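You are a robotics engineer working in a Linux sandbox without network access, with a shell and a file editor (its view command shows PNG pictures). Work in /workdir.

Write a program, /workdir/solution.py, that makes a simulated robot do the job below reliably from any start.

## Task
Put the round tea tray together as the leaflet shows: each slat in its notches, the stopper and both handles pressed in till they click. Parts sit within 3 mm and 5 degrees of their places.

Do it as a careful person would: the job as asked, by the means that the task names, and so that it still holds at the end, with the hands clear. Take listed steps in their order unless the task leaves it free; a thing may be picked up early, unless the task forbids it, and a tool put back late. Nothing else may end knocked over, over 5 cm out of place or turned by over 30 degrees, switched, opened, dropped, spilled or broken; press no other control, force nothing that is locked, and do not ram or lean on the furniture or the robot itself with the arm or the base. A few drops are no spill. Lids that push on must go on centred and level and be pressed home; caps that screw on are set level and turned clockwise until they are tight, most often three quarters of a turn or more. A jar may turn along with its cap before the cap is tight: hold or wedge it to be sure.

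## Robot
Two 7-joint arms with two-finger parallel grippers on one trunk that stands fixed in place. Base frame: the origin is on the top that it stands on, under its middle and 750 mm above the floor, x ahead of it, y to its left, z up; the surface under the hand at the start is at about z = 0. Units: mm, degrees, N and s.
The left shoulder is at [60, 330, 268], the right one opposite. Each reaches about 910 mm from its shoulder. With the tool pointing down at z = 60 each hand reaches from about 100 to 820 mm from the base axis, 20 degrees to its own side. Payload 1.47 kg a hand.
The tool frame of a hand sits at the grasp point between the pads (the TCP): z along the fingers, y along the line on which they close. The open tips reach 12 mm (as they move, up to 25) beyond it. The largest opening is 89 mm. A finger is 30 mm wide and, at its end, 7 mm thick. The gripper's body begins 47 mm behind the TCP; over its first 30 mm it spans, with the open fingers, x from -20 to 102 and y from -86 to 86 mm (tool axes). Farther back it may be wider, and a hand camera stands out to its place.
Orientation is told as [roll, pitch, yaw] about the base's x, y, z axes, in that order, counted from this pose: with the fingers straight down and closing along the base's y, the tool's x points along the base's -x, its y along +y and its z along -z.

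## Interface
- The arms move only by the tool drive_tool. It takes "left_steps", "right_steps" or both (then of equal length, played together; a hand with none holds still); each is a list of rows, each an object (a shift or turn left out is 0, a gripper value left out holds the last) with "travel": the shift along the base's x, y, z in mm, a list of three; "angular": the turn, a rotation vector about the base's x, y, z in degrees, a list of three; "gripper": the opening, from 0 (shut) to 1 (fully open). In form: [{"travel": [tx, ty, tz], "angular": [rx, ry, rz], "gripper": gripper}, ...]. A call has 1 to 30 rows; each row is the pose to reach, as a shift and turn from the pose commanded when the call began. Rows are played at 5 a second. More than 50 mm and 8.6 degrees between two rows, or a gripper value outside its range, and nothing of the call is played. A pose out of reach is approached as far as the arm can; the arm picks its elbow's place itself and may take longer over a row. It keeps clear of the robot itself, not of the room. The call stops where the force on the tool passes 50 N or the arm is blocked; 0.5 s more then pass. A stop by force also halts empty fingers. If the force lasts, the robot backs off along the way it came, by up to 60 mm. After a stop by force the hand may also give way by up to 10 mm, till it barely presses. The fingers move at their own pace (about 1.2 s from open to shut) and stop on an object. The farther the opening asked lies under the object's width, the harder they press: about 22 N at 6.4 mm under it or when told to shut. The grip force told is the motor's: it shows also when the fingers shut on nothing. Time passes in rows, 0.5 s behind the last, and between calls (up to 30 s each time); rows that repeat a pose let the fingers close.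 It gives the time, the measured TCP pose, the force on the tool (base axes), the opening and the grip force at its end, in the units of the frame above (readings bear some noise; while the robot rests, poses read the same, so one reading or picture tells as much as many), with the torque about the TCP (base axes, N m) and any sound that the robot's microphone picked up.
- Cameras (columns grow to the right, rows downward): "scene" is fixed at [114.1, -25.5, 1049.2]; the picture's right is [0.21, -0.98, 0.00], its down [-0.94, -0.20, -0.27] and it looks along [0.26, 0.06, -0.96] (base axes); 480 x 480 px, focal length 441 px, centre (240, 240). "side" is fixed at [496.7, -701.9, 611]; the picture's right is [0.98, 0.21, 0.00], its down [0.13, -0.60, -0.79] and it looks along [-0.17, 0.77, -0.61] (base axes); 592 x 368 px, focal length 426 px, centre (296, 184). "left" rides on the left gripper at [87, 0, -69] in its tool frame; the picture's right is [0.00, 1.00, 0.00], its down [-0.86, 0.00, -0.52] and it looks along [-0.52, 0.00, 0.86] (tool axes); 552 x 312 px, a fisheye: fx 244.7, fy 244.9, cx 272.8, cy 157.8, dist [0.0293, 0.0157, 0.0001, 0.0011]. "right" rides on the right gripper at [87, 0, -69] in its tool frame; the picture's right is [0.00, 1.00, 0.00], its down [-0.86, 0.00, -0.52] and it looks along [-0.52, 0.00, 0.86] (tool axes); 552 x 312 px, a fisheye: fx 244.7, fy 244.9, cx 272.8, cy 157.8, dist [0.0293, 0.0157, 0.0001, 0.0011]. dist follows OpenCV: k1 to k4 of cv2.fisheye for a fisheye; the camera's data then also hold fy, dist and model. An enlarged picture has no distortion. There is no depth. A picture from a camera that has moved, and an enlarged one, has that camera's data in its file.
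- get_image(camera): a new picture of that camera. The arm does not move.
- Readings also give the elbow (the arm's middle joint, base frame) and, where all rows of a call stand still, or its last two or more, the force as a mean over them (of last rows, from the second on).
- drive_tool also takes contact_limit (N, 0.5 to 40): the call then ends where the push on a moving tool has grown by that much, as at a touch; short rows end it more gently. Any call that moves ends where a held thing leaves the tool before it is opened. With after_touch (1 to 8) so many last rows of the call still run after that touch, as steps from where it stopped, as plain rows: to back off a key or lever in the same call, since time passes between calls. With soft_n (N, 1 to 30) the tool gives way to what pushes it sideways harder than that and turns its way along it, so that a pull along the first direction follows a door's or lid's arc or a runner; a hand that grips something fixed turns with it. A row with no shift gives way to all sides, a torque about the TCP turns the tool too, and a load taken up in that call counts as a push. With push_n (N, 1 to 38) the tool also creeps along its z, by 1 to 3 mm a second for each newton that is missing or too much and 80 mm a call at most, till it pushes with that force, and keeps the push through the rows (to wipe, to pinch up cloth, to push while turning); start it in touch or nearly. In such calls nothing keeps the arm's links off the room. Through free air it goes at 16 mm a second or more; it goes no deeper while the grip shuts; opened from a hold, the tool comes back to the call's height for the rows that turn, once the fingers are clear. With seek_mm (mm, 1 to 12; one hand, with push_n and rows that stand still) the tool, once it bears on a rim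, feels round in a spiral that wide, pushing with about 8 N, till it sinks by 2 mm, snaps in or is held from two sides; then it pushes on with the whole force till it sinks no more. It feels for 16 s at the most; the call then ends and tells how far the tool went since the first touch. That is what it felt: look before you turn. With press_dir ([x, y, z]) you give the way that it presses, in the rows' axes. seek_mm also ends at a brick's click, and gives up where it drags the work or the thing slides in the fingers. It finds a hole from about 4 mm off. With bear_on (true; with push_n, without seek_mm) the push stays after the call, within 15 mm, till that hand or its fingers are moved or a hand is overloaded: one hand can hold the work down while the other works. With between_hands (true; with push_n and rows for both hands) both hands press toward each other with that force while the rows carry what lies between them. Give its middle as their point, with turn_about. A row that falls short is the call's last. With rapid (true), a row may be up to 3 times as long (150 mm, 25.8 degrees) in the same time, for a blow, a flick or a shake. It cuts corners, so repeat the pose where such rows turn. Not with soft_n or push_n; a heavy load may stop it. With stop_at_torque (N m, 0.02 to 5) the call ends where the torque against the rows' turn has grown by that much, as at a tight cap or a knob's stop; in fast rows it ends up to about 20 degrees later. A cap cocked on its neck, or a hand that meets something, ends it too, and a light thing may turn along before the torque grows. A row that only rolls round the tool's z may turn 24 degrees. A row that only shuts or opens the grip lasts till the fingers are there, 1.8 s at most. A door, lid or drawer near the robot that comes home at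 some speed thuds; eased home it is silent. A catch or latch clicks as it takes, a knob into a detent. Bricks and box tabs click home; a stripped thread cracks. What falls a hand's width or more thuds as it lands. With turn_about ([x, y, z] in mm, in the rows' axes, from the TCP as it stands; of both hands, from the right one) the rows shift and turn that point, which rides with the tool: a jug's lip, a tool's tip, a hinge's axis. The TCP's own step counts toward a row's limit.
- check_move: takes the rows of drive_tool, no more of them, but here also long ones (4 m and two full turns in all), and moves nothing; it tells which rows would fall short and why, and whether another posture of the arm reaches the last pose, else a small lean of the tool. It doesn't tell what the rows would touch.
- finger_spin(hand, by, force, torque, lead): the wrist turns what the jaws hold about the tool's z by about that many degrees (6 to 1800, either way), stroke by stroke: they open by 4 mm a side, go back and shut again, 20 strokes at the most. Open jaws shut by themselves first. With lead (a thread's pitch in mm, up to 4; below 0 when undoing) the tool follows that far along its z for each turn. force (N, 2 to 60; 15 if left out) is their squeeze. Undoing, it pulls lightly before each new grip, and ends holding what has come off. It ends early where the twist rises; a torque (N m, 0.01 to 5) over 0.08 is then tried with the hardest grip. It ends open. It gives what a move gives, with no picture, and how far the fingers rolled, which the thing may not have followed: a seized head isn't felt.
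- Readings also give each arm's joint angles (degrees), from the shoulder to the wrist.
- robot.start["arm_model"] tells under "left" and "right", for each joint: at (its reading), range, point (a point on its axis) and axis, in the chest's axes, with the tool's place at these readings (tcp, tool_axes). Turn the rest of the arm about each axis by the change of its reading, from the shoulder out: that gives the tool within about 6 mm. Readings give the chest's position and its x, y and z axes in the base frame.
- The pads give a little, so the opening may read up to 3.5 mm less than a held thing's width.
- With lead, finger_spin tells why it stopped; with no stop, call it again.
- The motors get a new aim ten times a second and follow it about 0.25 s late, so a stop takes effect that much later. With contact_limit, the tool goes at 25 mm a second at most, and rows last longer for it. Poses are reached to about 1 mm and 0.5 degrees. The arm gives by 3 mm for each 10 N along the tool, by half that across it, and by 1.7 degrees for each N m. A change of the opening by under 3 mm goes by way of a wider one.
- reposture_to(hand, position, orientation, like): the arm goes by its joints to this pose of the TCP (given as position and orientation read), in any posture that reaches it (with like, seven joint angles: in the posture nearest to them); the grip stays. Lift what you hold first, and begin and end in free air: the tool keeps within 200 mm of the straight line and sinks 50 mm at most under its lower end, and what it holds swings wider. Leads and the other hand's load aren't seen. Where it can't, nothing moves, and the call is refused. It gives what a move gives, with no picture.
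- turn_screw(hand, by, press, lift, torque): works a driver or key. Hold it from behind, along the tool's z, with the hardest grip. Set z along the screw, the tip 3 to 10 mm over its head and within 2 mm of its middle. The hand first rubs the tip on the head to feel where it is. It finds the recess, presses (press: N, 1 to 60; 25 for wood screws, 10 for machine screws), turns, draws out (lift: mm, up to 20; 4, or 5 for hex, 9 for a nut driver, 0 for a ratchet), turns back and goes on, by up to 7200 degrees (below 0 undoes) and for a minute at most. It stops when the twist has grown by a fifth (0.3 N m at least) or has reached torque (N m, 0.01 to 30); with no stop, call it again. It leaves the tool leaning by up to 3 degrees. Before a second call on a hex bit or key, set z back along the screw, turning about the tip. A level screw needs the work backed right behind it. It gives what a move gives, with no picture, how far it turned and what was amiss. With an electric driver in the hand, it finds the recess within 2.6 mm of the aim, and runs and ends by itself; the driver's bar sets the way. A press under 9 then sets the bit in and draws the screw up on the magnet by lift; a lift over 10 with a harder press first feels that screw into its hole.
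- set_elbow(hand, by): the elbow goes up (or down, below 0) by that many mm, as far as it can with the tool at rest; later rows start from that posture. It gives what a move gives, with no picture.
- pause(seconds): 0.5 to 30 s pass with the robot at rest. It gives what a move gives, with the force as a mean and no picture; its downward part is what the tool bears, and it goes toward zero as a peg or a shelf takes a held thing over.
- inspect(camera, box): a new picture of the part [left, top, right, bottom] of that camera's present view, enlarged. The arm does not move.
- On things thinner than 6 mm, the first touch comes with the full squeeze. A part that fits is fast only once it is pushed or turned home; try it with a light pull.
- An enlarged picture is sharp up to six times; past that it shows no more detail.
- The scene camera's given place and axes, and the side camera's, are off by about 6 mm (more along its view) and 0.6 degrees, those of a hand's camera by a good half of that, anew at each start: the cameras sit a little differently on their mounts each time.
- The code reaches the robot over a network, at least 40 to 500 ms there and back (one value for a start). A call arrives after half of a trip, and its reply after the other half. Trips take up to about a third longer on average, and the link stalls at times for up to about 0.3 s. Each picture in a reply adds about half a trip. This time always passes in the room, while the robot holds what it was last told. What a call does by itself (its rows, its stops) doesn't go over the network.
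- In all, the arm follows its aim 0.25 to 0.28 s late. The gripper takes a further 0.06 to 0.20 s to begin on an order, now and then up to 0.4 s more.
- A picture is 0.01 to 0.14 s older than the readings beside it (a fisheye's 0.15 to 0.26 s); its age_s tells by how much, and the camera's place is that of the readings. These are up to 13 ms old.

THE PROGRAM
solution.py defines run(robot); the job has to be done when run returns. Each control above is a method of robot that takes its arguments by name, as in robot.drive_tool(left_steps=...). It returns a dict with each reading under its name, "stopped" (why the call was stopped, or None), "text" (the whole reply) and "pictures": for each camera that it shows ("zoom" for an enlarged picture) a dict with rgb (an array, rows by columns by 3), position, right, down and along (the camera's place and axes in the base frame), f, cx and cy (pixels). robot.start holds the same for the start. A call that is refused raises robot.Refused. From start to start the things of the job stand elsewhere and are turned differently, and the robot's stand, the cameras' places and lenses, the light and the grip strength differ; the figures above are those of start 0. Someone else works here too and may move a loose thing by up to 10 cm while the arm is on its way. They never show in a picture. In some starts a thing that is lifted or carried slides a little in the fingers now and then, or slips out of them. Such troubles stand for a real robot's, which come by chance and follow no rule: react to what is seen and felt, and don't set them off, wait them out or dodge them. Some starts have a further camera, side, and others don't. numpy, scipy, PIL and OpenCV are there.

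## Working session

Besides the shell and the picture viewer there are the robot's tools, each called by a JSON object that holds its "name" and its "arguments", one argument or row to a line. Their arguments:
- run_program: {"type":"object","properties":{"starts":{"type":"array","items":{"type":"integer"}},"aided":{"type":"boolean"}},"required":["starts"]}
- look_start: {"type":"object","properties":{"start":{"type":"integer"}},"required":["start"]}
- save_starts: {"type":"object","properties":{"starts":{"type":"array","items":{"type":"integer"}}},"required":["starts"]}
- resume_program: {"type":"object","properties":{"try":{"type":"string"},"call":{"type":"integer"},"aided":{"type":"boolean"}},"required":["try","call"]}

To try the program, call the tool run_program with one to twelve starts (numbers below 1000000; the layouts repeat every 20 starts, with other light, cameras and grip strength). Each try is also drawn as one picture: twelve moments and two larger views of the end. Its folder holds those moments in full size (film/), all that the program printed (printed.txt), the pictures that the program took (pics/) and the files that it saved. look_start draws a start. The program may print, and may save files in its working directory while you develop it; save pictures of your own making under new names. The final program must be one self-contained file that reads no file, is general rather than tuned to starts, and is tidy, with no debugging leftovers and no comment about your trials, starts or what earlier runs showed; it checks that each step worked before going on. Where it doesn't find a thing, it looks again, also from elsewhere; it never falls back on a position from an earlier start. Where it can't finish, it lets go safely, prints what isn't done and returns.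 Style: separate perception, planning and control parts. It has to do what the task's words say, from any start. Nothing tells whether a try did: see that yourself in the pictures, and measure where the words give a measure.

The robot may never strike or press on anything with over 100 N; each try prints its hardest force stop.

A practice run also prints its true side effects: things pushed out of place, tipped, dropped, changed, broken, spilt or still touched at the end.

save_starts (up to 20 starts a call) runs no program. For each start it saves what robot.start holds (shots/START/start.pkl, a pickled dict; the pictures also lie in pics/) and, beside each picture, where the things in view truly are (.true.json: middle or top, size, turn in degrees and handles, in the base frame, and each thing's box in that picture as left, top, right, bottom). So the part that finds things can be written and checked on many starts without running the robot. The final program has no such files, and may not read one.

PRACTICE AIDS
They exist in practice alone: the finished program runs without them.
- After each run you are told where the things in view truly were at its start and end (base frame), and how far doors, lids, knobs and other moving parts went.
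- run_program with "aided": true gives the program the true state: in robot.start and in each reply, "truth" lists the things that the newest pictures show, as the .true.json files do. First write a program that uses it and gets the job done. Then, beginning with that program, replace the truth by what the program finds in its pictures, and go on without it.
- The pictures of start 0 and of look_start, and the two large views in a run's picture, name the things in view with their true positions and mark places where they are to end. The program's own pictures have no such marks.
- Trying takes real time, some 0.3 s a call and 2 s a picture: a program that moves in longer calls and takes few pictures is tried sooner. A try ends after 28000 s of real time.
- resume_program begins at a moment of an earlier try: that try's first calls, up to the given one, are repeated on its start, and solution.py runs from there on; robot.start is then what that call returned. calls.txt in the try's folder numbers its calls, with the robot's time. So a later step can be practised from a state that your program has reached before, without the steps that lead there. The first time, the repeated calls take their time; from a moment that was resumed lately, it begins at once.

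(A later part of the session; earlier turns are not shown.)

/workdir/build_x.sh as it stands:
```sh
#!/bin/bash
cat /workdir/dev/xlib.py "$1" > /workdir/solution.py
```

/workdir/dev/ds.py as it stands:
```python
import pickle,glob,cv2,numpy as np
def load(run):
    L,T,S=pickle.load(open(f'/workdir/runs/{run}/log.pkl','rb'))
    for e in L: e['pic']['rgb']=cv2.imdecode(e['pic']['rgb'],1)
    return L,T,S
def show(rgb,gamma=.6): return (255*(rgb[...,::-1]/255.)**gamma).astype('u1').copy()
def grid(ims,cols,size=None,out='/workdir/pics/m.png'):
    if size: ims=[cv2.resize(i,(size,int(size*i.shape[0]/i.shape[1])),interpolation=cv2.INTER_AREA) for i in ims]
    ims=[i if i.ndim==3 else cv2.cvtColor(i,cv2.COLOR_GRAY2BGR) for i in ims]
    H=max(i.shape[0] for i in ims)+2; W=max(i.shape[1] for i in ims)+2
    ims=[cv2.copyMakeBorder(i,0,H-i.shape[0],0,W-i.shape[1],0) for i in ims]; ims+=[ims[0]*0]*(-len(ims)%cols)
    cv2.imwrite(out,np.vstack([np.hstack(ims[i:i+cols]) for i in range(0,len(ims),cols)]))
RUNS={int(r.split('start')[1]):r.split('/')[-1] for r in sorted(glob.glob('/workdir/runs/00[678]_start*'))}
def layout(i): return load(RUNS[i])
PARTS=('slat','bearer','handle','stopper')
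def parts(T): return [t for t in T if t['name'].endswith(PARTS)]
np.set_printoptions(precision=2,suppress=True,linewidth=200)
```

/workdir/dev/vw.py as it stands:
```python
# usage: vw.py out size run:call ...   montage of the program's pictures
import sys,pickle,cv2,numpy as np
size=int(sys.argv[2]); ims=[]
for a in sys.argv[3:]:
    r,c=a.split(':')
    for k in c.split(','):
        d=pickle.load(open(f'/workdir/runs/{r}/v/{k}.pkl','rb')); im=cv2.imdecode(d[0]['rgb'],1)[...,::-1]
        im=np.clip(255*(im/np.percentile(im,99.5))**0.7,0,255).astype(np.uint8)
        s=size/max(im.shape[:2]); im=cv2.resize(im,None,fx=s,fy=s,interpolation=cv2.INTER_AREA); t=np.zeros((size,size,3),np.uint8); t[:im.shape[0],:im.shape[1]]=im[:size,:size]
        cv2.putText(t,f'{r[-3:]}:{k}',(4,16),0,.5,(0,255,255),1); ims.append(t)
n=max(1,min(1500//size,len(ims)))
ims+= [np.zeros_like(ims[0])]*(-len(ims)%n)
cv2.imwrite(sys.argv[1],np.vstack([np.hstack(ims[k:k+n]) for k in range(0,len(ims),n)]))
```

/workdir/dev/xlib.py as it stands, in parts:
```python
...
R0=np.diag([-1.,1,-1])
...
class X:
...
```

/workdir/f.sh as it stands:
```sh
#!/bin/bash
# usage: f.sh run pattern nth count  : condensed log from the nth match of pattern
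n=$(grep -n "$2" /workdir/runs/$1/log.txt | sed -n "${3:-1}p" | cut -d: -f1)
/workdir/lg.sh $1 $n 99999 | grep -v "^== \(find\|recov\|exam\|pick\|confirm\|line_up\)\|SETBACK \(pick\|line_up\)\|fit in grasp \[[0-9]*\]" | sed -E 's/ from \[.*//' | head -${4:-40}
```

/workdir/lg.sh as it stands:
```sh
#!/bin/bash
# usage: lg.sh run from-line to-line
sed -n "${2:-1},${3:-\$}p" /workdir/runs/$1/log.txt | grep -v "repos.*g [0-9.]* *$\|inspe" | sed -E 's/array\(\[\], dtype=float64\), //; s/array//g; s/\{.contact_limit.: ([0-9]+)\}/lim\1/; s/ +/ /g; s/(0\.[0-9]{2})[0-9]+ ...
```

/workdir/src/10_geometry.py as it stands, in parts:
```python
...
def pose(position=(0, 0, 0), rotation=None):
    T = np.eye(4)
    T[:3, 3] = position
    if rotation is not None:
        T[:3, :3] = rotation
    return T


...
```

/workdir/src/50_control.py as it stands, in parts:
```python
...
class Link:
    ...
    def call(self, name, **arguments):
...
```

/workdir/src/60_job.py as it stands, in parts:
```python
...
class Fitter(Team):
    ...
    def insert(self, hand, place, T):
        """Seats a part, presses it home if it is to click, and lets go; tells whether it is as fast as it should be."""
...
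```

{"name": "resume_program", "arguments": {
  "try": "014_start206",
  "call": 134
}}

```text
start 206: the program ran to its end; ended at 259 s after 9 calls; force stops 0; side effects: none; picture: runs/015_start206/film.png
truly, at the start (base frame, mm): longest dark slat middle [338.0, 333.0, 20.0], turned 0.0 degrees; long pale slat middle [288.0, 490.0, 17.0], turned -164.0 degrees; long pale slat middle [338.0, 391.0, 20.0], turned 0.0 degrees; short dark slat middle [248.0, 288.0, 17.0], turned -9.0 degrees; short dark slat middle [338.0, 362.0, 20.0], turned 0.0 degrees; short pale slat middle [457.0, 357.0, 20.0], turned 75.0 degrees; short pale slat middle [561.0, 323.0, 12.0], turned 180.0 degrees; notched bearer middle [300.0, -40.0, 4.0], turned 0.0 degrees; notched bearer middle [207.0, -239.0, 12.0], turned 178.0 degrees; brass handle middle [407.0, -73.0, 22.0], turned 4.0 degrees; brass handle middle [455.0, -187.0, 22.0], turned 48.0 degrees; red drain stopper middle [222.0, -161.0, 19.0], turned -135.0 degrees; kettle lid middle [506.0, -72.0, 207.0], turned to 80.0 degrees (shut 0.0, open 80.0); kettle lid button middle [502.0, -95.0, 148.0], slid to -0.0 (shut 0.0, open 3.0); earbud case lid middle [432.0, 546.0, 20.0], turned to -0.0 degrees (shut 0.0, open 100.0); electric kettle middle [511.0, -40.0, 74.0], turned -99.0 degrees
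truly, at the end (base frame, mm): longest dark slat middle [338.0, 333.0, 20.0], turned 0.0 degrees; long pale slat middle [288.0, 490.0, 17.0], turned -164.0 degrees; long pale slat middle [338.0, 391.0, 20.0], turned 0.0 degrees; short dark slat middle [248.0, 288.0, 17.0], turned -9.0 degrees; short dark slat middle [338.0, 362.0, 20.0], turned 0.0 degrees; short pale slat middle [457.0, 357.0, 20.0], turned 75.0 degrees; short pale slat middle [561.0, 323.0, 12.0], turned 180.0 degrees; notched bearer middle [300.0, -24.0, 4.0], turned 0.0 degrees; notched bearer middle [207.0, -239.0, 12.0], turned 178.0 degrees; brass handle middle [407.0, -73.0, 22.0], turned 4.0 degrees; brass handle middle [455.0, -187.0, 22.0], turned 48.0 degrees; red drain stopper middle [291.0, -107.0, 17.0], turned -64.0 degrees; stoneware tub middle [302.0, 100.0, 21.0], turned -90.0 degrees; bearer board middle [302.0, -132.0, 9.0], turned -90.0 degrees; stoneware cup middle [469.0, 87.0, 35.0], turned 111.0 degrees; kettle lid button middle [502.0, -95.0, 148.0], slid to -0.0 (shut 0.0, open 3.0)
truly, parts that move: kettle lid turns from 0 (shut) to 80 (open) degrees: 80 at the start, 80 to 80 on the way, 80 at the end; kettle lid button slides from 0 (shut) to 3 (open) mm: -0 at the start, -0 to -0 on the way, -0 at the end; earbud case lid turns from 0 (shut) to 100 (open) degrees: -0 at the start, -0 to -0 on the way, -0 at the end; kettle switch turns from 0 (shut) to 14 (open) degrees: 0 at the start, 0 to 0 on the way, 0 at the end
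push [253.4, -38.8, 39.6] [2.5, 0.4, -180.0] F [-0.6, -2.2, 3.4] T [-0.12, 0.05, 0.02] op 33.1 None {}
back [252.5, -39.2, 69.4] [2.2, 0.5, -179.9] F [0.4, -0.5, -0.2] T [0.06, 0.04, 0.0] op 33.1 None {}
shut [252.5, -39.4, 69.0] [2.3, 0.5, -179.9] F [0.3, 0.7, -0.2] T [-0.01, 0.03, -0.01] op 0.2 None {}
over [250.5, -36.8, 60.5] [0.1, 0.2, -180.0] F [0.1, -0.7, -0.5] T [-0.04, 0.03, -0.01] op 0.2 None {}
down [250.1, -36.6, 32.5] [0.1, 0.2, -180.0] F [0.3, 0.0, 0.9] T [0.02, -0.01, -0.01] op 0.2 stopped in row 19 (right hand): the force on the tool changed by as much as was asked; the commanded pose now lies on the row's line, as far along as the tool got {}
press [250.2, -36.6, 32.5] [0.1, 0.1, -179.9] F [-0.7, -1.7, 4.8] T [-0.07, 0.1, 0.01] op 0.2 None {}
drag [250.6, -20.7, 32.2] [0.1, 0.2, -179.9] F [0.7, -1.9, 2.9] T [-0.04, -0.02, 0.02] op 0.2 None {}
up [249.4, -21.4, 110.7] [-0.1, 0.3, -180.0] F [-0.3, 0.5, 0.0] T [0.02, -0.04, -0.01] op 0.2 None {}
```

```bash
cd /workdir; cat > dev/x_base.py <<'E'
def sh(x,h,o,tag):
    print(tag,o[h+'_position'],o[h+'_orientation'],'F',o[h+'_wrist_force'],'T',o[h+'_wrist_torque'],'op',o[h+'_opening'],(o['stopped'] or '')[:60],{a:b for a,b in o.items() if not a.startswith(('left','right','chest','stopped')) and a not in('pictures','text','truth','clock') and 'times; it' not in a})
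def tools(robot,h='right'):
    x=X(robot)
    def d(tag,rows,**k):
        o=x.call('drive_tool',**{h+'_steps':rows},**k); sh(x,h,o,tag); return o
    def to(tag,p,n,hold=1,R=None,**k):
        rows=x.rows(h,p,R,None,45,8,n); return d(tag,rows+[rows[-1]]*hold,**k)
    def rel(tag,t=(0,0,0),a=(0,0,0),n=3,hold=4,**k):
        rows=[{'travel':(np.array(t)*min(i/n,1)).tolist(),'angular':(np.array(a)*min(i/n,1)).tolist()} for i in range(1,n+hold+1)]
        return d(tag,rows,**k)
    return x,d,to,rel
E
cat dev/x_base.py - > /tmp/x.py <<'E'
def run(robot):
    x,d,to,rel=tools(robot)
    ax=np.array([np.cos(np.radians(7.5)),np.sin(np.radians(7.5)),0]); ay=np.cross([0,0,1],ax)
    rel('still',hold=5,n=1)
    for k in range(6): rel('up2',(0,0,2),n=2,hold=5)
    for a in (4,-8,8,-8,4): rel(f'roll{a}',a=a*ax,turn_about=[0,0,-28])
    for a in (3,-6,6,-6,3): rel(f'pitch{a}',a=a*ay,turn_about=[0,0,-28])
    for a in (3,-6,6,-6,3): rel(f'yaw{a}',a=(0,0,a))
    robot.get_image(camera='right')
E
./build_x.sh /tmp/x.py; python - <<'E'
import sys; sys.path.insert(0,'/workdir/dev')
from ds import *
for i in range(20):
    L,T,S=layout(i)
    print(i,[(t['name'],t['centre'],t['yaw']) for t in T if 'board' in t['name']])
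print([t for t in T if 'board' in t['name']]); print(sorted({t['name'] for i in range(20) for t in layout(i)[1]}))
E
```

```text
0 [('slat board', [333.0, 245.0, 7.0], -90.0), ('bearer board', [302.0, -232.0, 9.0], -90.0)]
1 [('slat board', [362.0, 230.0, 7.0], -90.0), ('bearer board', [302.0, -232.0, 9.0], -90.0)]
2 [('bearer board', [306.0, -225.0, 9.0], -96.0), ('slat board', [362.0, 230.0, 7.0], -90.0)]
3 [('bearer board', [259.0, -226.0, 9.0], -89.0), ('slat board', [312.0, 230.0, 7.0], -90.0)]
4 [('slat board', [362.0, 230.0, 7.0], -90.0), ('bearer board', [285.0, -225.0, 9.0], -87.0)]
5 [('slat board', [312.0, 280.0, 7.0], -90.0), ('bearer board', [240.0, -177.0, 9.0], -81.0)]
6 [('slat board', [383.0, 333.0, 7.0], -90.0), ('bearer board', [302.0, -132.0, 9.0], -90.0)]
7 [('slat board', [362.0, 330.0, 7.0], -90.0), ('bearer board', [319.0, -144.0, 9.0], -86.0)]
8 [('bearer board', [312.0, -227.0, 9.0], -90.0), ('slat board', [362.0, 230.0, 7.0], -90.0)]
9 [('bearer board', [299.0, -281.0, 9.0], -85.0), ('slat board', [361.0, 184.0, 7.0], -91.0)]
10 [('slat board', [341.0, 227.0, 7.0], -90.0), ('bearer board', [308.0, -227.0, 9.0], -86.0)]
11 [('slat board', [349.0, 238.0, 7.0], -92.0), ('bearer board', [279.0, -229.0, 9.0], -94.0)]
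12 [('slat board', [312.0, 280.0, 7.0], -90.0), ('bearer board', [249.0, -171.0, 9.0], -89.0)]
13 [('bearer board', [252.0, -282.0, 9.0], -90.0), ('slat board', [312.0, 180.0, 7.0], -90.0)]
14 [('slat board', [312.0, 280.0, 7.0], -90.0), ('bearer board', [252.0, -182.0, 9.0], -90.0)]
15 [('bearer board', [295.0, -265.0, 9.0], -92.0), ('slat board', [362.0, 180.0, 7.0], -90.0)]
16 [('bearer board', [281.0, -222.0, 9.0], -84.0), ('slat board', [321.0, 263.0, 7.0], -97.0)]
17 [('bearer board', [302.0, -282.0, 9.0], -90.0), ('slat board', [362.0, 180.0, 7.0], -90.0)]
18 [('bearer board', [244.0, -270.0, 9.0], -89.0), ('slat board', [312.0, 180.0, 7.0], -90.0)]
19 [('slat board', [364.0, 229.0, 7.0], -90.0), ('bearer board', [302.0, -232.0, 9.0], -90.0)]
[{'name': 'slat board', 'centre': [364.0, 229.0, 7.0], 'size': [160.0, 310.0, 13.0], 'yaw': -90.0, 'tilt': 0, 'foot_top_z': [0.0, 13.0]}, {'name': 'bearer board', 'centre': [302.0, -232.0, 9.0], 'size': [160.0, 190.0, 19.0], 'yaw': -90.0, 'tilt': 0, 'foot_top_z': [0.0, 19.0]}]
['bamboo dish', 'bearer board', 'bottle cap', 'brass handle', 'cleaning cloth', 'earbud case', 'earbud case lid', 'electric kettle', 'kettle base', 'kettle lid', 'kettle lid button', 'kettle switch', 'leather tray', 'lipstick', 'long pale slat', 'longest dark slat', 'mobile phone', 'notched bearer', 'red drain stopper', 'short dark slat', 'short pale slat', 'slat board', 'stoneware cup', 'stoneware tub', 'tea tray leaflet', 'teaspoon', 'top desk drawer']
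```

{"name": "resume_program", "arguments": {
  "try": "014_start214",
  "call": 147
}}

```text
start 214: the program ran to its end; ended at 364 s after 23 calls; force stops 0; side effects: tray bearer0 is still touched; picture: runs/016_start214/film.png
truly, at the start (base frame, mm): longest dark slat middle [477.0, 283.0, 7.0], turned -91.0 degrees; long pale slat middle [267.0, 222.0, 20.0], turned 0.0 degrees; long pale slat middle [267.0, 338.0, 20.0], turned 0.0 degrees; short dark slat middle [267.0, 251.0, 20.0], turned 0.0 degrees; short dark slat middle [255.0, 398.0, 16.0], turned -29.0 degrees; short pale slat middle [397.0, 280.0, 20.0], turned -90.0 degrees; short pale slat middle [437.0, 280.0, 20.0], turned -90.0 degrees; notched bearer middle [267.0, -111.0, 21.0], turned 8.0 degrees; notched bearer middle [252.0, -156.0, 20.0], turned 0.0 degrees; brass handle middle [272.0, -271.0, 22.0], turned 97.0 degrees; brass handle middle [195.0, -254.0, 13.0], turned 110.0 degrees; red drain stopper middle [354.0, -244.0, 11.0], turned 71.0 degrees; kettle lid middle [456.0, -122.0, 207.0], turned to 80.0 degrees (shut 0.0, open 80.0); kettle lid button middle [452.0, -145.0, 148.0], slid to -0.0 (shut 0.0, open 3.0); electric kettle middle [461.0, -90.0, 74.0], turned -99.0 degrees; stoneware cup middle [419.0, 37.0, 35.0], turned 111.0 degrees
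truly, at the end (base frame, mm): longest dark slat middle [477.0, 283.0, 7.0], turned -91.0 degrees; long pale slat middle [267.0, 222.0, 20.0], turned 0.0 degrees; long pale slat middle [267.0, 338.0, 20.0], turned 0.0 degrees; short dark slat middle [267.0, 251.0, 20.0], turned 0.0 degrees; short dark slat middle [255.0, 398.0, 16.0], turned -29.0 degrees; short pale slat middle [397.0, 280.0, 20.0], turned -90.0 degrees; short pale slat middle [437.0, 280.0, 20.0], turned -90.0 degrees; notched bearer middle [266.0, -111.0, 31.0], turned 7.0 degrees; notched bearer middle [251.0, -156.0, 24.0], turned 0.0 degrees; brass handle middle [272.0, -271.0, 22.0], turned 97.0 degrees; brass handle middle [192.0, -255.0, 13.0], turned 90.0 degrees; red drain stopper middle [252.0, 49.0, 15.0], turned -3.0 degrees; bearer board middle [251.0, -181.0, 12.0], turned -90.0 degrees; stoneware tub middle [252.0, 49.0, 21.0], turned -90.0 degrees; kettle switch middle [451.0, -151.0, 16.0], turned to 0.0 degrees (shut 0.0, open 14.0); electric kettle middle [461.0, -90.0, 74.0], turned -99.0 degrees
truly, parts that move: kettle lid turns from 0 (shut) to 80 (open) degrees: 80 at the start, 80 to 80 on the way, 80 at the end; kettle lid button slides from 0 (shut) to 3 (open) mm: -0 at the start, -0 to -0 on the way, -0 at the end; earbud case lid turns from 0 (shut) to 100 (open) degrees: -0 at the start, -0 to -0 on the way, -0 at the end; kettle switch turns from 0 (shut) to 14 (open) degrees: 0 at the start, 0 to 0 on the way, 0 at the end
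still [266.9, -111.0, 43.0] [-0.9, -0.6, -172.4] F [0.8, -0.3, 0.2] T [0.0, 0.0, -0.03] op 8.0  {}
up2 [266.4, -111.1, 44.8] [-0.9, -0.5, -172.4] F [-1.0, -0.6, -2.0] T [0.05, -0.06, -0.01] op 8.0  {}
up2 [266.6, -111.3, 46.3] [-0.9, -0.4, -172.4] F [0.5, -1.0, -2.3] T [0.01, -0.13, -0.01] op 8.0  {}
up2 [266.9, -110.6, 48.2] [-1.0, -0.4, -172.4] F [-0.3, 0.2, -2.4] T [0.04, -0.07, 0.0] op 8.0  {}
up2 [267.4, -111.3, 50.8] [-1.0, -0.4, -172.5] F [-0.8, 0.4, -2.1] T [0.06, 0.19, -0.08] op 8.0  {}
up2 [266.2, -112.1, 52.7] [-1.0, -0.4, -172.3] F [-0.8, 0.0, -1.8] T [0.08, -0.07, 0.0] op 8.0  {}
up2 [266.3, -111.4, 54.9] [-1.1, -0.4, -172.4] F [0.2, -0.5, -2.8] T [0.1, -0.11, -0.02] op 8.0  {}
roll4 [266.8, -113.7, 54.3] [-4.6, -0.3, -172.5] F [-0.1, 0.9, -1.3] T [-0.06, 0.02, 0.03] op 8.0  {}
roll-8 [266.8, -109.9, 53.4] [2.9, -0.1, -172.6] F [-0.9, 0.4, -3.6] T [0.19, -0.03, -0.01] op 8.0  {}
roll8 [266.4, -113.8, 53.3] [-4.5, -0.3, -172.4] F [0.3, 1.3, -1.7] T [-0.01, -0.06, 0.06] op 8.0  {}
roll-8 [266.4, -108.9, 53.6] [3.1, -0.3, -172.5] F [-0.3, 0.2, -3.0] T [0.18, 0.0, 0.02] op 8.0  {}
roll4 [266.5, -111.4, 52.7] [-0.7, -0.2, -172.4] F [-0.8, 1.1, -1.7] T [0.02, 0.11, -0.03] op 8.0  {}
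pitch3 [268.4, -110.3, 53.8] [-0.8, -3.0, -172.4] F [0.5, 0.5, -2.2] T [0.1, -0.22, 0.01] op 8.0  {}
pitch-6 [264.3, -110.6, 52.7] [-1.0, 2.3, -172.5] F [0.5, 1.9, -1.1] T [-0.04, 0.15, -0.02] op 8.0  {}
pitch6 [267.9, -111.2, 53.1] [-1.1, -3.0, -172.3] F [0.9, 0.5, -1.6] T [0.02, -0.24, 0.05] op 8.0  {}
pitch-6 [264.2, -111.7, 53.2] [-0.9, 2.1, -172.6] F [-0.5, 0.2, -1.9] T [-0.04, 0.18, -0.02] op 8.0  {}
pitch3 [266.1, -111.4, 52.9] [-0.9, 0.0, -172.5] F [-0.3, -1.1, -2.9] T [0.05, -0.17, -0.08] op 8.0  {}
yaw3 [265.9, -111.3, 52.9] [-0.8, -0.2, -169.6] F [-0.6, 0.0, -2.5] T [0.01, -0.14, -0.05] op 8.0  {}
yaw-6 [266.2, -111.1, 53.4] [-1.0, -0.3, -175.2] F [0.7, -0.1, -2.1] T [0.03, -0.26, 0.13] op 8.0  {}
yaw6 [266.3, -111.3, 52.7] [-1.0, -0.3, -169.6] F [-0.4, 0.0, -2.1] T [-0.02, 0.02, -0.02] op 8.0  {}
yaw-6 [265.7, -111.2, 52.4] [-0.6, -0.2, -175.3] F [0.8, 0.3, -2.3] T [0.02, -0.06, 0.05] op 8.0  {}
yaw3 [266.0, -111.3, 53.1] [-0.7, -0.2, -172.6] F [0.2, -0.5, -2.6] T [0.01, -0.19, -0.01] op 8.0  {}
```

```bash
cd /workdir; cat dev/x_base.py - > /tmp/x.py <<'E'
def run(robot):
    x,d,to,rel=tools(robot)
    ax=np.array([np.cos(np.radians(7.5)),np.sin(np.radians(7.5)),0]); ay=np.cross([0,0,1],ax)
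    near=(-79*ax+[0,0,-35]).tolist()
    for k in range(4):
        p0=np.array(x.last['right_position'])
        if k==0: P=p0+near
        rel('pivot near',(0,0,-0.3),a=-2.5*ay,turn_about=(P-p0).tolist(),n=4,hold=5)
    robot.inspect(camera='right',box=[120,0,432,312])
    for k in range(3): rel('up',(0,0,5),n=3,hold=5)
    robot.inspect(camera='right',box=[120,0,432,312])
E
./build_x.sh /tmp/x.py
```

```text
(no output)
```

{"name": "resume_program", "arguments": {
  "try": "014_start214",
  "call": 147
}}

```text
start 214: the program ran to its end; ended at 332 s after 9 calls; force stops 0; side effects: tray bearer0 is still touched; slat right does not stay where it was left; picture: runs/017_start214/film.png
truly, at the start (base frame, mm): longest dark slat middle [477.0, 283.0, 7.0], turned -91.0 degrees; long pale slat middle [267.0, 222.0, 20.0], turned 0.0 degrees; long pale slat middle [267.0, 338.0, 20.0], turned 0.0 degrees; short dark slat middle [267.0, 251.0, 20.0], turned 0.0 degrees; short dark slat middle [255.0, 398.0, 16.0], turned -29.0 degrees; short pale slat middle [397.0, 280.0, 20.0], turned -90.0 degrees; short pale slat middle [437.0, 280.0, 20.0], turned -90.0 degrees; notched bearer middle [267.0, -111.0, 21.0], turned 8.0 degrees; notched bearer middle [252.0, -156.0, 20.0], turned 0.0 degrees; brass handle middle [272.0, -271.0, 22.0], turned 97.0 degrees; brass handle middle [195.0, -254.0, 13.0], turned 110.0 degrees; red drain stopper middle [354.0, -244.0, 11.0], turned 71.0 degrees; kettle lid middle [456.0, -122.0, 207.0], turned to 80.0 degrees (shut 0.0, open 80.0); kettle lid button middle [452.0, -145.0, 148.0], slid to -0.0 (shut 0.0, open 3.0); electric kettle middle [461.0, -90.0, 74.0], turned -99.0 degrees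; stoneware cup middle [419.0, 37.0, 35.0], turned 111.0 degrees
truly, at the end (base frame, mm): longest dark slat middle [477.0, 283.0, 7.0], turned -91.0 degrees; long pale slat middle [267.0, 222.0, 20.0], turned 0.0 degrees; long pale slat middle [267.0, 338.0, 20.0], turned 0.0 degrees; short dark slat middle [267.0, 251.0, 20.0], turned 0.0 degrees; short dark slat middle [255.0, 398.0, 16.0], turned -29.0 degrees; short pale slat middle [397.0, 280.0, 20.0], turned -90.0 degrees; short pale slat middle [437.0, 280.0, 20.0], turned -90.0 degrees; notched bearer middle [263.0, -112.0, 48.0], turned 7.0 degrees; notched bearer middle [252.0, -154.0, 32.0], turned 4.0 degrees; brass handle middle [272.0, -271.0, 22.0], turned 97.0 degrees; brass handle middle [199.0, -255.0, 13.0], turned 93.0 degrees; red drain stopper middle [252.0, 49.0, 15.0], turned -3.0 degrees; bearer board middle [253.0, -178.0, 18.0], turned -87.0 degrees; stoneware tub middle [252.0, 49.0, 21.0], turned -90.0 degrees; kettle switch middle [451.0, -151.0, 16.0], turned to 0.0 degrees (shut 0.0, open 14.0); electric kettle middle [461.0, -90.0, 74.0], turned -99.0 degrees
truly, parts that move: kettle lid turns from 0 (shut) to 80 (open) degrees: 80 at the start, 80 to 80 on the way, 80 at the end; kettle lid button slides from 0 (shut) to 3 (open) mm: -0 at the start, -0 to -0 on the way, -0 at the end; kettle switch turns from 0 (shut) to 14 (open) degrees: 0 at the start, 0 to 0 on the way, 0 at the end
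pivot near [265.1, -112.9, 45.1] [-0.7, 1.5, -172.6] F [-0.2, 0.4, -1.9] T [-0.06, 0.17, -0.05] op 8.0  {}
pivot near [263.0, -112.7, 49.1] [-0.6, 4.3, -172.6] F [-0.2, 0.8, -2.4] T [-0.06, 0.2, -0.04] op 8.0  {}
pivot near [261.6, -112.4, 52.0] [-0.9, 6.7, -172.6] F [1.6, 1.4, -0.7] T [-0.04, 0.25, -0.05] op 8.0  {}
pivot near [259.9, -112.3, 54.8] [-0.5, 9.1, -172.5] F [0.7, 0.3, -1.9] T [-0.04, 0.22, -0.03] op 8.0  {}
up [260.2, -112.2, 59.8] [-0.7, 9.4, -172.5] F [0.4, -1.0, -2.9] T [0.02, 0.12, 0.0] op 8.0  {}
up [258.8, -112.0, 65.2] [-0.7, 9.7, -172.7] F [0.4, -0.8, -2.1] T [0.07, -0.11, -0.11] op 8.0  {}
up [259.5, -113.0, 70.1] [-0.7, 9.7, -172.7] F [-0.7, 0.7, -2.5] T [0.08, -0.08, -0.1] op 8.0  {}
```

```bash
cd /workdir; ls runs/017_start214/pics runs/017_start214/film; python - <<'E'
import cv2,glob,numpy as np
fs=sorted(glob.glob('/workdir/runs/017_start214/pics/*zoom*.png'))[-2:]
ims=[cv2.resize(cv2.imread(f),(700,700)) for f in fs]
cv2.imwrite('/tmp/a.png',np.clip(255*(np.hstack(ims)/200.)**.7,0,255).astype(np.uint8))
E
```

```text
runs/017_start214/film:
00_311s.png
01_311s.png
02_311s.png
03_329s.png
04_329s.png
05_329s.png
06_329s.png
07_329s.png
08_329s.png
09_332s.png
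10_332s.png
11_332s.png

runs/017_start214/pics:
184_zoom.json
184_zoom.png
189_zoom.json
189_zoom.png
```

View /tmp/a.png

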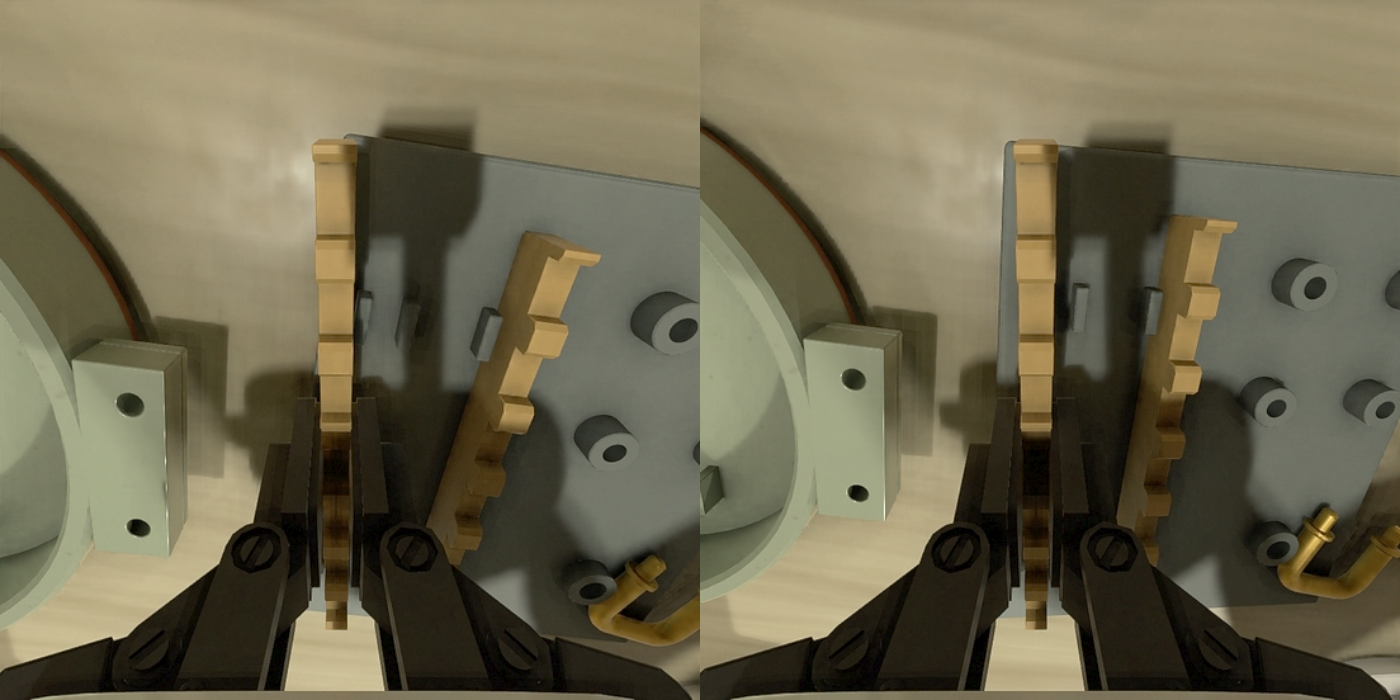

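```bash
cd /workdir; cat dev/x_base.py - > /tmp/x.py <<'E'
def run(robot):
    x,d,to,rel=tools(robot)
    ax=np.array([np.cos(np.radians(7.5)),np.sin(np.radians(7.5)),0]); ay=np.cross([0,0,1],ax)
    p0=np.array(x.last['right_position']); R0=x.pose('right')[1]
    rel('weigh',(0,0,5),n=3,hold=6)
    for end,yaw in ((1,4),(1,-4),(-1,4),(-1,-4)):
        to('back',p0,5,R=R0,hold=2)
        P=p0+end*79*ax+[0,0,-35]
        rel(f'pivot {end}',(0,0,-1),a=end*8*ay,turn_about=(P-x.last['right_position']).tolist(),n=8,hold=4)
        rel(f'yaw {yaw}',a=(0,0,yaw),turn_about=(P-end*25*ax-x.last['right_position']).tolist(),n=4,hold=4)
        o=rel('up',(0,0,8),n=4,hold=8)
        if o['right_wrist_force'][2]>-1: break
        rel('down',(0,0,-8),n=4,hold=1)
        rel(f'unyaw',a=(0,0,-yaw),turn_about=(P-end*25*ax-x.last['right_position']).tolist(),n=4,hold=1)
    rel('up',(0,0,10),n=4,hold=8)
    robot.inspect(camera='right',box=[120,0,432,312])
E
./build_x.sh /tmp/x.py
```

```text
(no output)
```

{"name": "resume_program", "arguments": {
  "try": "014_start214",
  "call": 147
}}

```text
start 214: the program ran to its end; ended at 377 s after 25 calls; force stops 0; side effects: tray bearer0 is still touched; picture: runs/018_start214/film.png
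truly, at the start (base frame, mm): longest dark slat middle [477.0, 283.0, 7.0], turned -91.0 degrees; long pale slat middle [267.0, 222.0, 20.0], turned 0.0 degrees; long pale slat middle [267.0, 338.0, 20.0], turned 0.0 degrees; short dark slat middle [267.0, 251.0, 20.0], turned 0.0 degrees; short dark slat middle [255.0, 398.0, 16.0], turned -29.0 degrees; short pale slat middle [397.0, 280.0, 20.0], turned -90.0 degrees; short pale slat middle [437.0, 280.0, 20.0], turned -90.0 degrees; notched bearer middle [267.0, -111.0, 21.0], turned 8.0 degrees; notched bearer middle [252.0, -156.0, 20.0], turned 0.0 degrees; brass handle middle [272.0, -271.0, 22.0], turned 97.0 degrees; brass handle middle [195.0, -254.0, 13.0], turned 110.0 degrees; red drain stopper middle [354.0, -244.0, 11.0], turned 71.0 degrees; kettle lid middle [456.0, -122.0, 207.0], turned to 80.0 degrees (shut 0.0, open 80.0); kettle lid button middle [452.0, -145.0, 148.0], slid to -0.0 (shut 0.0, open 3.0); electric kettle middle [461.0, -90.0, 74.0], turned -99.0 degrees; stoneware cup middle [419.0, 37.0, 35.0], turned 111.0 degrees
truly, at the end (base frame, mm): longest dark slat middle [477.0, 283.0, 7.0], turned -91.0 degrees; long pale slat middle [267.0, 222.0, 20.0], turned 0.0 degrees; long pale slat middle [267.0, 338.0, 20.0], turned 0.0 degrees; short dark slat middle [267.0, 251.0, 20.0], turned 0.0 degrees; short dark slat middle [255.0, 398.0, 16.0], turned -29.0 degrees; short pale slat middle [397.0, 280.0, 20.0], turned -90.0 degrees; short pale slat middle [437.0, 280.0, 20.0], turned -90.0 degrees; notched bearer middle [264.0, -115.0, 50.0], turned 4.0 degrees; notched bearer middle [253.0, -151.0, 20.0], turned 6.0 degrees; brass handle middle [272.0, -271.0, 22.0],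 turned 97.0 degrees; brass handle middle [206.0, -256.0, 12.0], turned 96.0 degrees; red drain stopper middle [252.0, 49.0, 15.0], turned -3.0 degrees; bearer board middle [255.0, -177.0, 9.0], turned -84.0 degrees; stoneware tub middle [252.0, 49.0, 21.0], turned -90.0 degrees; kettle switch middle [451.0, -151.0, 16.0], turned to 0.0 degrees (shut 0.0, open 14.0); electric kettle middle [461.0, -90.0, 74.0], turned -99.0 degrees
truly, parts that move: kettle lid turns from 0 (shut) to 80 (open) degrees: 80 at the start, 80 to 80 on the way, 80 at the end; kettle lid button slides from 0 (shut) to 3 (open) mm: -0 at the start, -0 to -0 on the way, -0 at the end; kettle switch turns from 0 (shut) to 14 (open) degrees: 0 at the start, 0 to 0 on the way, 0 at the end
weigh [266.7, -112.4, 46.6] [-0.9, -0.5, -172.4] F [-0.7, -0.6, -1.9] T [0.0, -0.08, 0.05] op 8.0  {}
back [266.6, -110.6, 44.5] [-0.8, -0.5, -172.4] F [0.4, -1.3, -1.4] T [-0.05, -0.05, -0.04] op 8.0  {}
pivot 1 [272.6, -109.4, 54.1] [-0.8, -8.2, -172.5] F [-0.6, -0.4, -1.8] T [0.08, -0.21, -0.03] op 8.0  {}
yaw 4 [273.5, -112.2, 54.2] [-0.7, -8.4, -168.8] F [-0.5, -0.8, -1.8] T [0.08, -0.18, -0.17] op 8.0  {}
up [273.4, -111.9, 62.3] [-0.9, -8.4, -168.5] F [0.3, -0.2, -2.4] T [0.17, -0.19, 0.05] op 8.0  {}
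down [272.2, -112.5, 54.3] [-0.9, -8.1, -168.5] F [-0.4, 0.9, -2.0] T [0.08, -0.21, -0.02] op 8.0  {}
unyaw [272.3, -109.1, 53.6] [-0.9, -7.9, -172.2] F [0.2, 0.2, -2.6] T [0.04, -0.23, 0.12] op 8.0  {}
back [266.9, -111.3, 44.1] [-0.7, -1.7, -172.4] F [0.0, -0.9, 2.3] T [-0.05, 0.18, 0.1] op 8.0  {}
pivot 1 [273.2, -110.6, 53.6] [-0.7, -8.9, -172.8] F [-0.1, 0.8, -1.2] T [0.06, -0.2, -0.01] op 8.0  {}
yaw -4 [272.3, -107.6, 52.8] [-0.7, -9.1, -176.5] F [-0.4, 0.5, -1.6] T [0.0, -0.25, 0.06] op 8.0  {}
up [272.4, -106.5, 61.0] [-0.8, -9.1, -176.5] F [0.3, 0.9, -1.9] T [0.1, -0.23, 0.04] op 8.0  {}
down [272.8, -106.2, 52.9] [-0.7, -9.2, -176.7] F [-1.7, 1.3, -1.8] T [0.0, -0.18, -0.09] op 8.0  {}
unyaw [272.7, -110.3, 53.5] [-0.9, -9.3, -172.9] F [-0.8, -0.1, -1.7] T [0.02, -0.16, -0.09] op 8.0  {}
back [267.8, -109.9, 44.8] [-0.8, -1.6, -172.2] F [-0.6, -1.2, 3.7] T [-0.06, 0.26, -0.05] op 8.0  {}
pivot -1 [261.0, -111.5, 52.2] [-0.6, 6.8, -172.0] F [1.5, 0.0, -1.5] T [-0.04, 0.15, 0.06] op 8.0  {}
yaw 4 [260.3, -108.6, 52.7] [-0.8, 6.8, -168.6] F [-1.1, -0.7, -1.8] T [-0.05, 0.18, -0.15] op 8.0  {}
up [259.6, -108.5, 60.7] [-0.8, 7.4, -168.2] F [-0.8, 0.1, -2.7] T [0.05, 0.13, -0.03] op 8.0  {}
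down [260.3, -108.5, 52.5] [-0.7, 7.4, -168.3] F [2.1, 2.3, -1.7] T [0.04, 0.12, -0.09] op 8.0  {}
unyaw [260.6, -111.0, 53.9] [-0.5, 7.3, -172.0] F [-0.1, -0.4, 0.3] T [0.0, 0.0, 0.03] op 8.0  {}
back [266.5, -110.5, 48.9] [-1.2, -0.4, -172.2] F [-9.5, -3.7, 18.6] T [0.01, 0.09, 0.01] op 8.0  {}
pivot -1 [262.8, -111.4, 53.8] [-1.1, 7.0, -172.6] F [1.1, 1.1, 3.8] T [-0.02, 0.32, -0.02] op 8.0  {}
yaw -4 [260.7, -117.2, 52.5] [-1.2, 7.7, -176.5] F [0.5, 0.0, -1.1] T [0.01, -0.02, -0.02] op 8.0  {}
up [261.8, -116.1, 59.5] [-1.2, 7.7, -176.5] F [0.0, 0.0, -0.5] T [-0.02, 0.0, -0.03] op 8.0  {}
up [262.0, -115.5, 70.4] [-1.2, 7.7, -176.5] F [0.5, 1.0, -0.4] T [0.01, 0.03, 0.04] op 8.0  {}
```

```bash
cd /workdir; ./f.sh 014_start202 "== grasp" 11 7;  ./f.sh 014_start202 "== grasp" 12 18; python dev/vw.py /tmp/a.png 500 014_start202:326,363,365,368,377,379
```

```text
== grasp right T [346.8 -299.1 35.8] yaw -5.0 pitch -13.8 roll -168.7 grip (50, 0.25, [0., 21.8, 4.8]) handle[342.9 -294.4 14.3]
 fit in grasp [326, 328, 331] handle [342.7 -294.3 14.4] yaw -97.7 pitch -10.9 roll 67.9 s 0.67 l 251
 #332 r (6, [-10.5, 10.3, -45.3]) lim5 -> [349.0, -301.1, 49.6] F [0.4, 0.4, -0.3] o 59.2 
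 #333 r (11, [-3., 3., -13.3]) lim3 -> [346.4, -298.2, 35.6] F [-0.9, -0.3, 0.5] o 59.2 
 #334 r (2, 0.0) -> [347.2, -298.9, 36.4] F [-0.3, 0.8, 3.2] o 50.6 
 #335 r (10, [0., 0., 65.]) lim8 -> [346.1, -298.8, 101.0] F [0.2, -0.2, 0.1] o 50.4 
== pass_over right handle[0. 106.1 56.5]
== grasp right T [210.6 -242.1 34.2] yaw 61.9 pitch -10.1 roll -173.0 grip (50, 1.0, [-6.3, 22.4, 4.6]) handle[208.6 -241.9 10.5]
 fit in grasp [363, 365, 368] handle [209. -241.8 11.] yaw 153.8 pitch -11.0 roll 80.0 s 0.65 l 229
 #369 r (6, [-8., -4.3, -43.1]) lim5 -> [211.9, -241.0, 48.5] F [0.0, -0.8, 0.6] o 59.7 
 #370 r (11, [-2.6, -1.3, -13.7]) lim3 -> [211.9, -241.8, 35.2] F [-0.3, -0.1, -0.5] o 59.7 row 11 : TOUCH 
 #371 r (2, [0.5, 0.3, 2.7]) -> [212.2, -241.1, 38.6] F [-0.8, 0.3, -0.3] o 59.7 
 #372 r (2, 0.0) -> [212.2, -241.1, 38.5] F [0.0, 0.1, 0.1] o 8.3 
 SETBACK grasp Setback the fingers did not close on it as they should
 #373 r (2, 0.13) -> [212.2, -241.1, 38.5] F [-0.5, 0.8, -0.3] o 12.0 
 #374 r (9, [11.3, 5.8, 58.6]) lim8 -> [223.7, -235.9, 95.9] F [0.1, 0.0, -0.3] o 12.0 
 #375 r (2, [0., 0., 1.]) lim8 -> [223.9, -235.7, 96.9] F [0.1, -0.2, 0.0] o 12.0 
 m_part [377, 379] handle [192. -231.1 8.5] yaw 147.6 pitch -4.2 roll 83.5 s 0.47 l 238
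 #380 r (2, 0.66) -> [232.2, -245.6, 105.1] F [0.1, 0.4, -0.6] o 59.1 
== grasp right T [194.7 -230.3 32.2] yaw -123.4 pitch 13.5 roll 174.3 grip (50, 1.0, [-3.5, 23.1, 4.8]) handle[192. -231.1 8.5]
 fit in grasp [377, 379, 382] handle [191.2 -230.6 9.1] yaw 149.7 pitch -8.4 roll 85.7 s 0.63 l 243
 #383 r (6, [-10.6, -6., -45.]) lim5 -> [196.5, -227.3, 46.2] F [0.0, 0.3, 0.0] o 59.1 
 #384 r (11, [-2.9, -1.9, -13.5]) lim3 -> [194.4, -229.4, 35.6] F [0.0, -0.5, 0.2] o 59.1 row 10 : TOUCH 
 #385 r (2, [0.6, 0.4, 2.7]) -> [194.8, -229.1, 38.7] F [-0.7, 0.4, -0.6] o 59.1 
 #386 r (2, 0.0) -> [194.8, -229.1, 38.6] F [0.4, 0.5, -0.5] o 0.0 
```

View /tmp/a.png

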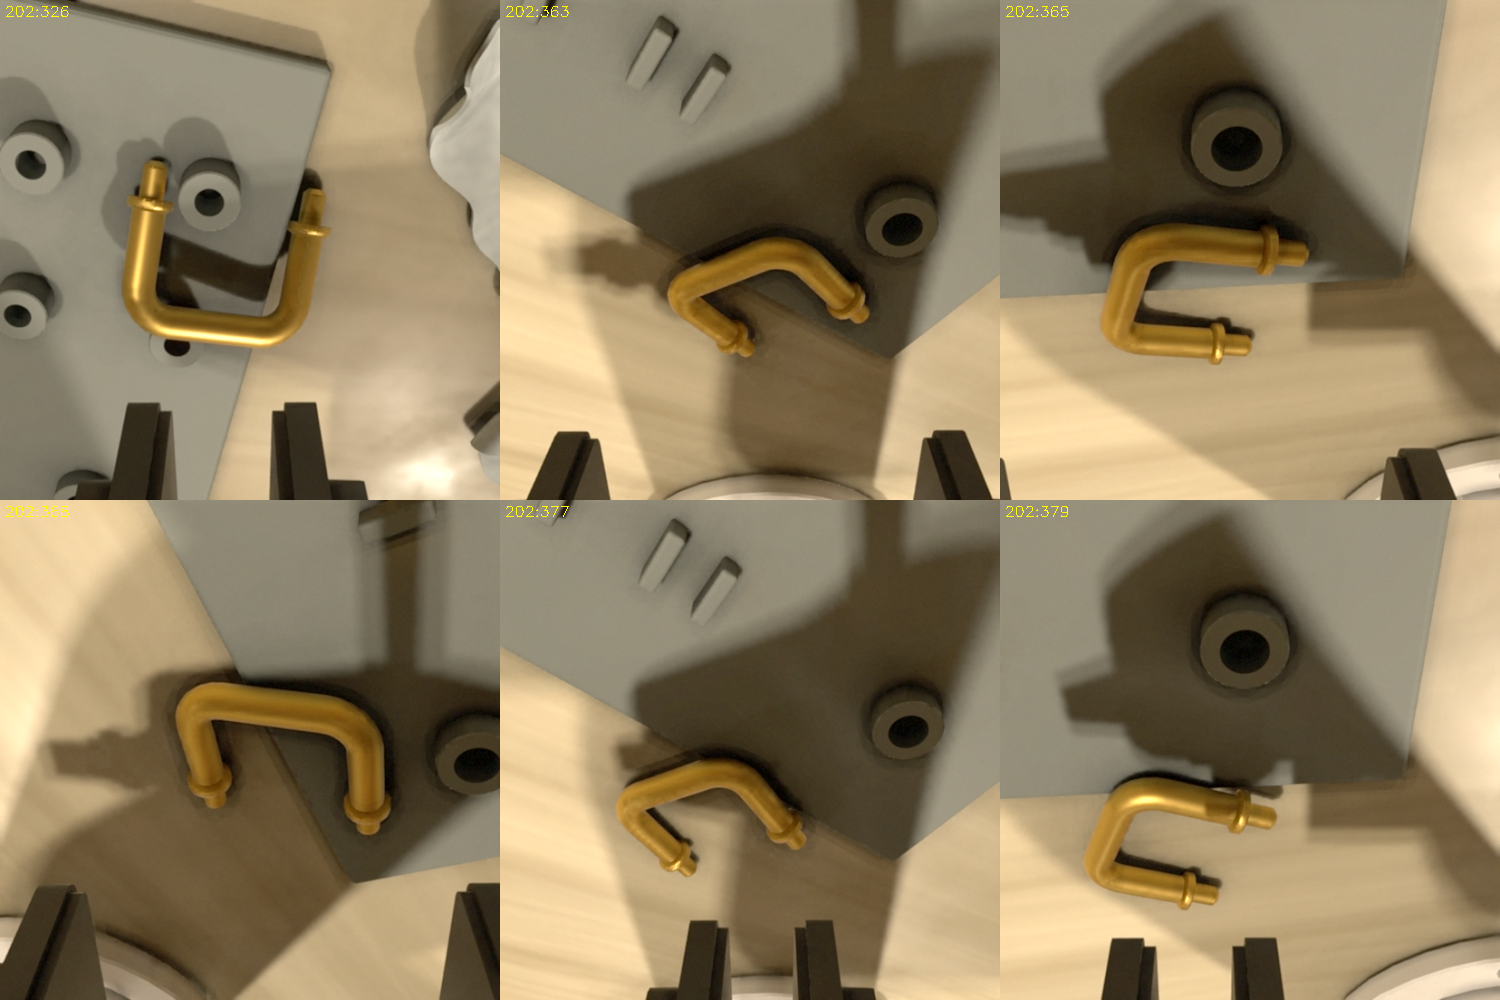

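```bash
cd /workdir; grep -E "SETBACK (grasp|pass|line)|== (grasp|put_down|pass_over)|measure_part|  held" runs/014_start201/log.txt | cut -c1-200 | head -30
```

```text
 measure_part [64, 66] stopper [ 167.1 -209.2    8.3] yaw -78.3 pitch -39.1 roll 102.2 s 0.82 l 71 0.9s
== grasp right T [ 171.  -212.9   32.6] yaw 10.1 pitch -25.1 roll -169.4 grip (19, 4.0625, array([-11.9,  20.5,  -7.6])) stopper[ 167.1 -209.2    8.3]   [real 322 cpu 43]
== pass_over right stopper[ 0.  0. 15.] [real 340 cpu 43]
   SETBACK pass_over Misheld it cannot be fitted from this grip
   SETBACK line_up Misheld it cannot be fitted from this grip
== put_down right [real 341 cpu 44]
 measure_part [82, 85] stopper [147.6  58.1   9.2] yaw 2.8 pitch 9.0 roll 100.9 s 0.74 l 77 0.6s
== grasp left T [155.9  59.2  31.6] yaw -76.6 pitch 12.6 roll 159.0 grip (19, 2.5625, array([11.8, 20.4, -4.6])) stopper[147.6  58.1   9.2]   [real 401 cpu 51]
== pass_over left stopper[ 0.  0. 15.] [real 421 cpu 51]
   SETBACK pass_over Misheld it cannot be fitted from this grip
   SETBACK line_up Misheld it cannot be fitted from this grip
== put_down left [real 422 cpu 52]
 measure_part [103, 105] stopper [124.9 -88.5   8.7] yaw -91.6 pitch 12.4 roll 97.9 s 0.78 l 74 0.8s
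== grasp right T [126.3 -83.4  32.1] yaw -5.3 pitch -16.7 roll 167.0 grip (19, 2.5625, array([ 0. , 23.5, -4.6])) stopper[124.9 -88.5   8.7]   [real 483 cpu 63]
== pass_over right stopper[ 0.  0. 15.] [real 500 cpu 63]
   SETBACK pass_over Misheld it cannot be fitted from this grip
   SETBACK line_up Misheld it cannot be fitted from this grip
== put_down right [real 501 cpu 64]
 measure_part [122, 124] stopper [152.9  58.5   9.4] yaw -0.4 pitch 4.7 roll 100.3 s 0.74 l 77 0.7s
== grasp right T [150.9  61.7  34. ] yaw 87.5 pitch -24.6 roll 174.9 grip (19, 4.0625, array([ 0. , 23.7, -7.6])) stopper[152.9  58.5   9.4]   [real 556 cpu 70]
== pass_over right stopper[ 0.  0. 15.] [real 574 cpu 70]
   SETBACK pass_over Misheld it cannot be fitted from this grip
   SETBACK line_up Misheld it cannot be fitted from this grip
== put_down right [real 575 cpu 71]
 measure_part [143, 145] stopper [152.6  58.1   9.2] yaw -2.8 pitch 12.2 roll 100.4 s 0.72 l 78 1.0s
== grasp left T [159.7  58.6  32.1] yaw -83.0 pitch 13.6 roll 162.2 grip (19, 2.5625, array([11.8, 20.4, -4.6])) stopper[152.6  58.1   9.2]   [real 650 cpu 85]
== pass_over left stopper[ 0.  0. 15.] [real 670 cpu 85]
   SETBACK pass_over Misheld it cannot be fitted from this grip
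   SETBACK line_up Misheld it cannot be fitted from this grip
== put_down left [real 671 cpu 87]
```

```bash
cd /workdir; grep -nE "measure_tub|spot_tub|SETBACK|== (fill|insert|review)" runs/014_start203/log.txt | tail -42 | sed -E 's/ pitch [-0-9.]+ roll [-0-9.]+//; s/\[real.*//; s/ +/ /g' | cut -c1-130
```

```text
280: measure_tub [173] [251.4 -0.7 0. ] yaw -0.4 s 0.82 l 312 0.0s
281:== insert left long pale slat[23. 0. 35.] [274.4 -0.5 61.1] yaw -89.1 
294: measure_tub [180, 182] [251.4 -0.9 0.1] yaw -0.3 s 0.85 l 514 0.2s
296:== fill long pale slat[-23. 0. 35.] 
327: measure_tub [196] [251.7 -0.2 -0. ] yaw -0.5 s 0.92 l 195 0.0s
328:== insert left long pale slat[-23. 0. 35.] [226.7 -1.4 65.1] yaw -89.4 
342: measure_tub [207, 211] [251.7 -0.7 0.1] yaw -0.2 s 0.82 l 488 0.2s
344:== fill short dark slat[46. 0. 35.] 
371: measure_tub [225] [251.4 0.2 -0. ] yaw -0.1 s 0.85 l 399 0.0s
372:== insert left short dark slat[46. 0. 35.] [296.8 -16. 59.9] yaw -89.3 
385: measure_tub [232, 234] [251.4 -0.4 -0. ] yaw -0.3 s 0.88 l 478 0.1s
392: measure_tub [232, 234, 236, 238] [251.5 -0.4 -0.1] yaw -0.3 s 0.84 l 544 0.3s
394:== fill short dark slat[-46. 0. 35.] 
419: measure_tub [251] [251.7 -0.7 -0.1] yaw -0.1 s 0.86 l 201 0.0s
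420:== insert left short dark slat[-46. 0. 35.] [204.6 -0.7 59.6] yaw -89.3 
432: measure_tub [258, 260] [251.8 -0.6 -0. ] yaw -0.3 s 0.81 l 446 0.1s
434:== fill short pale slat[69. 0. 35.] 
468: measure_tub [276] [251.6 0.5 -0.1] yaw -0.3 s 0.83 l 210 0.0s
469:== insert left short pale slat[69. 0. 35.] [320.3 -0.6 60.7] yaw -89.7 
484: measure_tub [288, 292] [251.6 -0.4 0. ] yaw -0.2 s 0.85 l 444 0.2s
486:== fill short pale slat[-69. 0. 35.] 
518: measure_tub [305] [251.9 -0.8 0.1] yaw -0.1 s 0.86 l 183 0.0s
519:== insert left short pale slat[-69. 0. 35.] [180.1 -0.6 62.3] yaw -89.5 
533: measure_tub [318, 322] [252. -0.9 0. ] yaw -0.3 s 0.78 l 393 0.1s
535:== fill handle[ 0. 106.1 56.5] 
563: measure_tub [338] [252.4 -0.4 0. ] yaw 0.1 s 0.91 l 156 0.0s
564:== insert right handle[ 0. 106.1 56.5] [260.6 105.5 81.5] yaw -0.2 
586: measure_tub [355, 357] [252.2 -0.5 -0. ] yaw -0.3 s 0.82 l 328 0.1s
588:== fill handle[ 0. -106.1 56.5] 
618: measure_tub [372] [252.3 -0.7 -0. ] yaw -0.4 s 0.78 l 138 0.0s
619:== insert right handle[ 0. -106.1 56.5] [ 260. -107.1 81. ] yaw 0.7 
633: measure_tub [382, 385] [252.1 -3.1 -0.1] yaw -0.4 s 0.51 l 302 0.2s
641: measure_tub [382, 385, 387, 390] [252. -3.2 -0.2] yaw -0.4 s 0.43 l 360 0.3s
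656: spot_tub [392, 394, 396, 399, 401, 403] None 0.4s
672: spot_tub [406, 408, 410, 413, 415, 417] None 0.2s
688: spot_tub [420, 422, 424, 427, 429, 431] None 0.3s
689: SETBACK find_tub Setback the tub was not found
690: SETBACK confirm Setback the tub was not found
805: SETBACK find_part Setback it was not found
920: SETBACK find_part Setback it was not found
1043: SETBACK find_part Setback it was not found
1166: SETBACK find_part Setback it was not found
```

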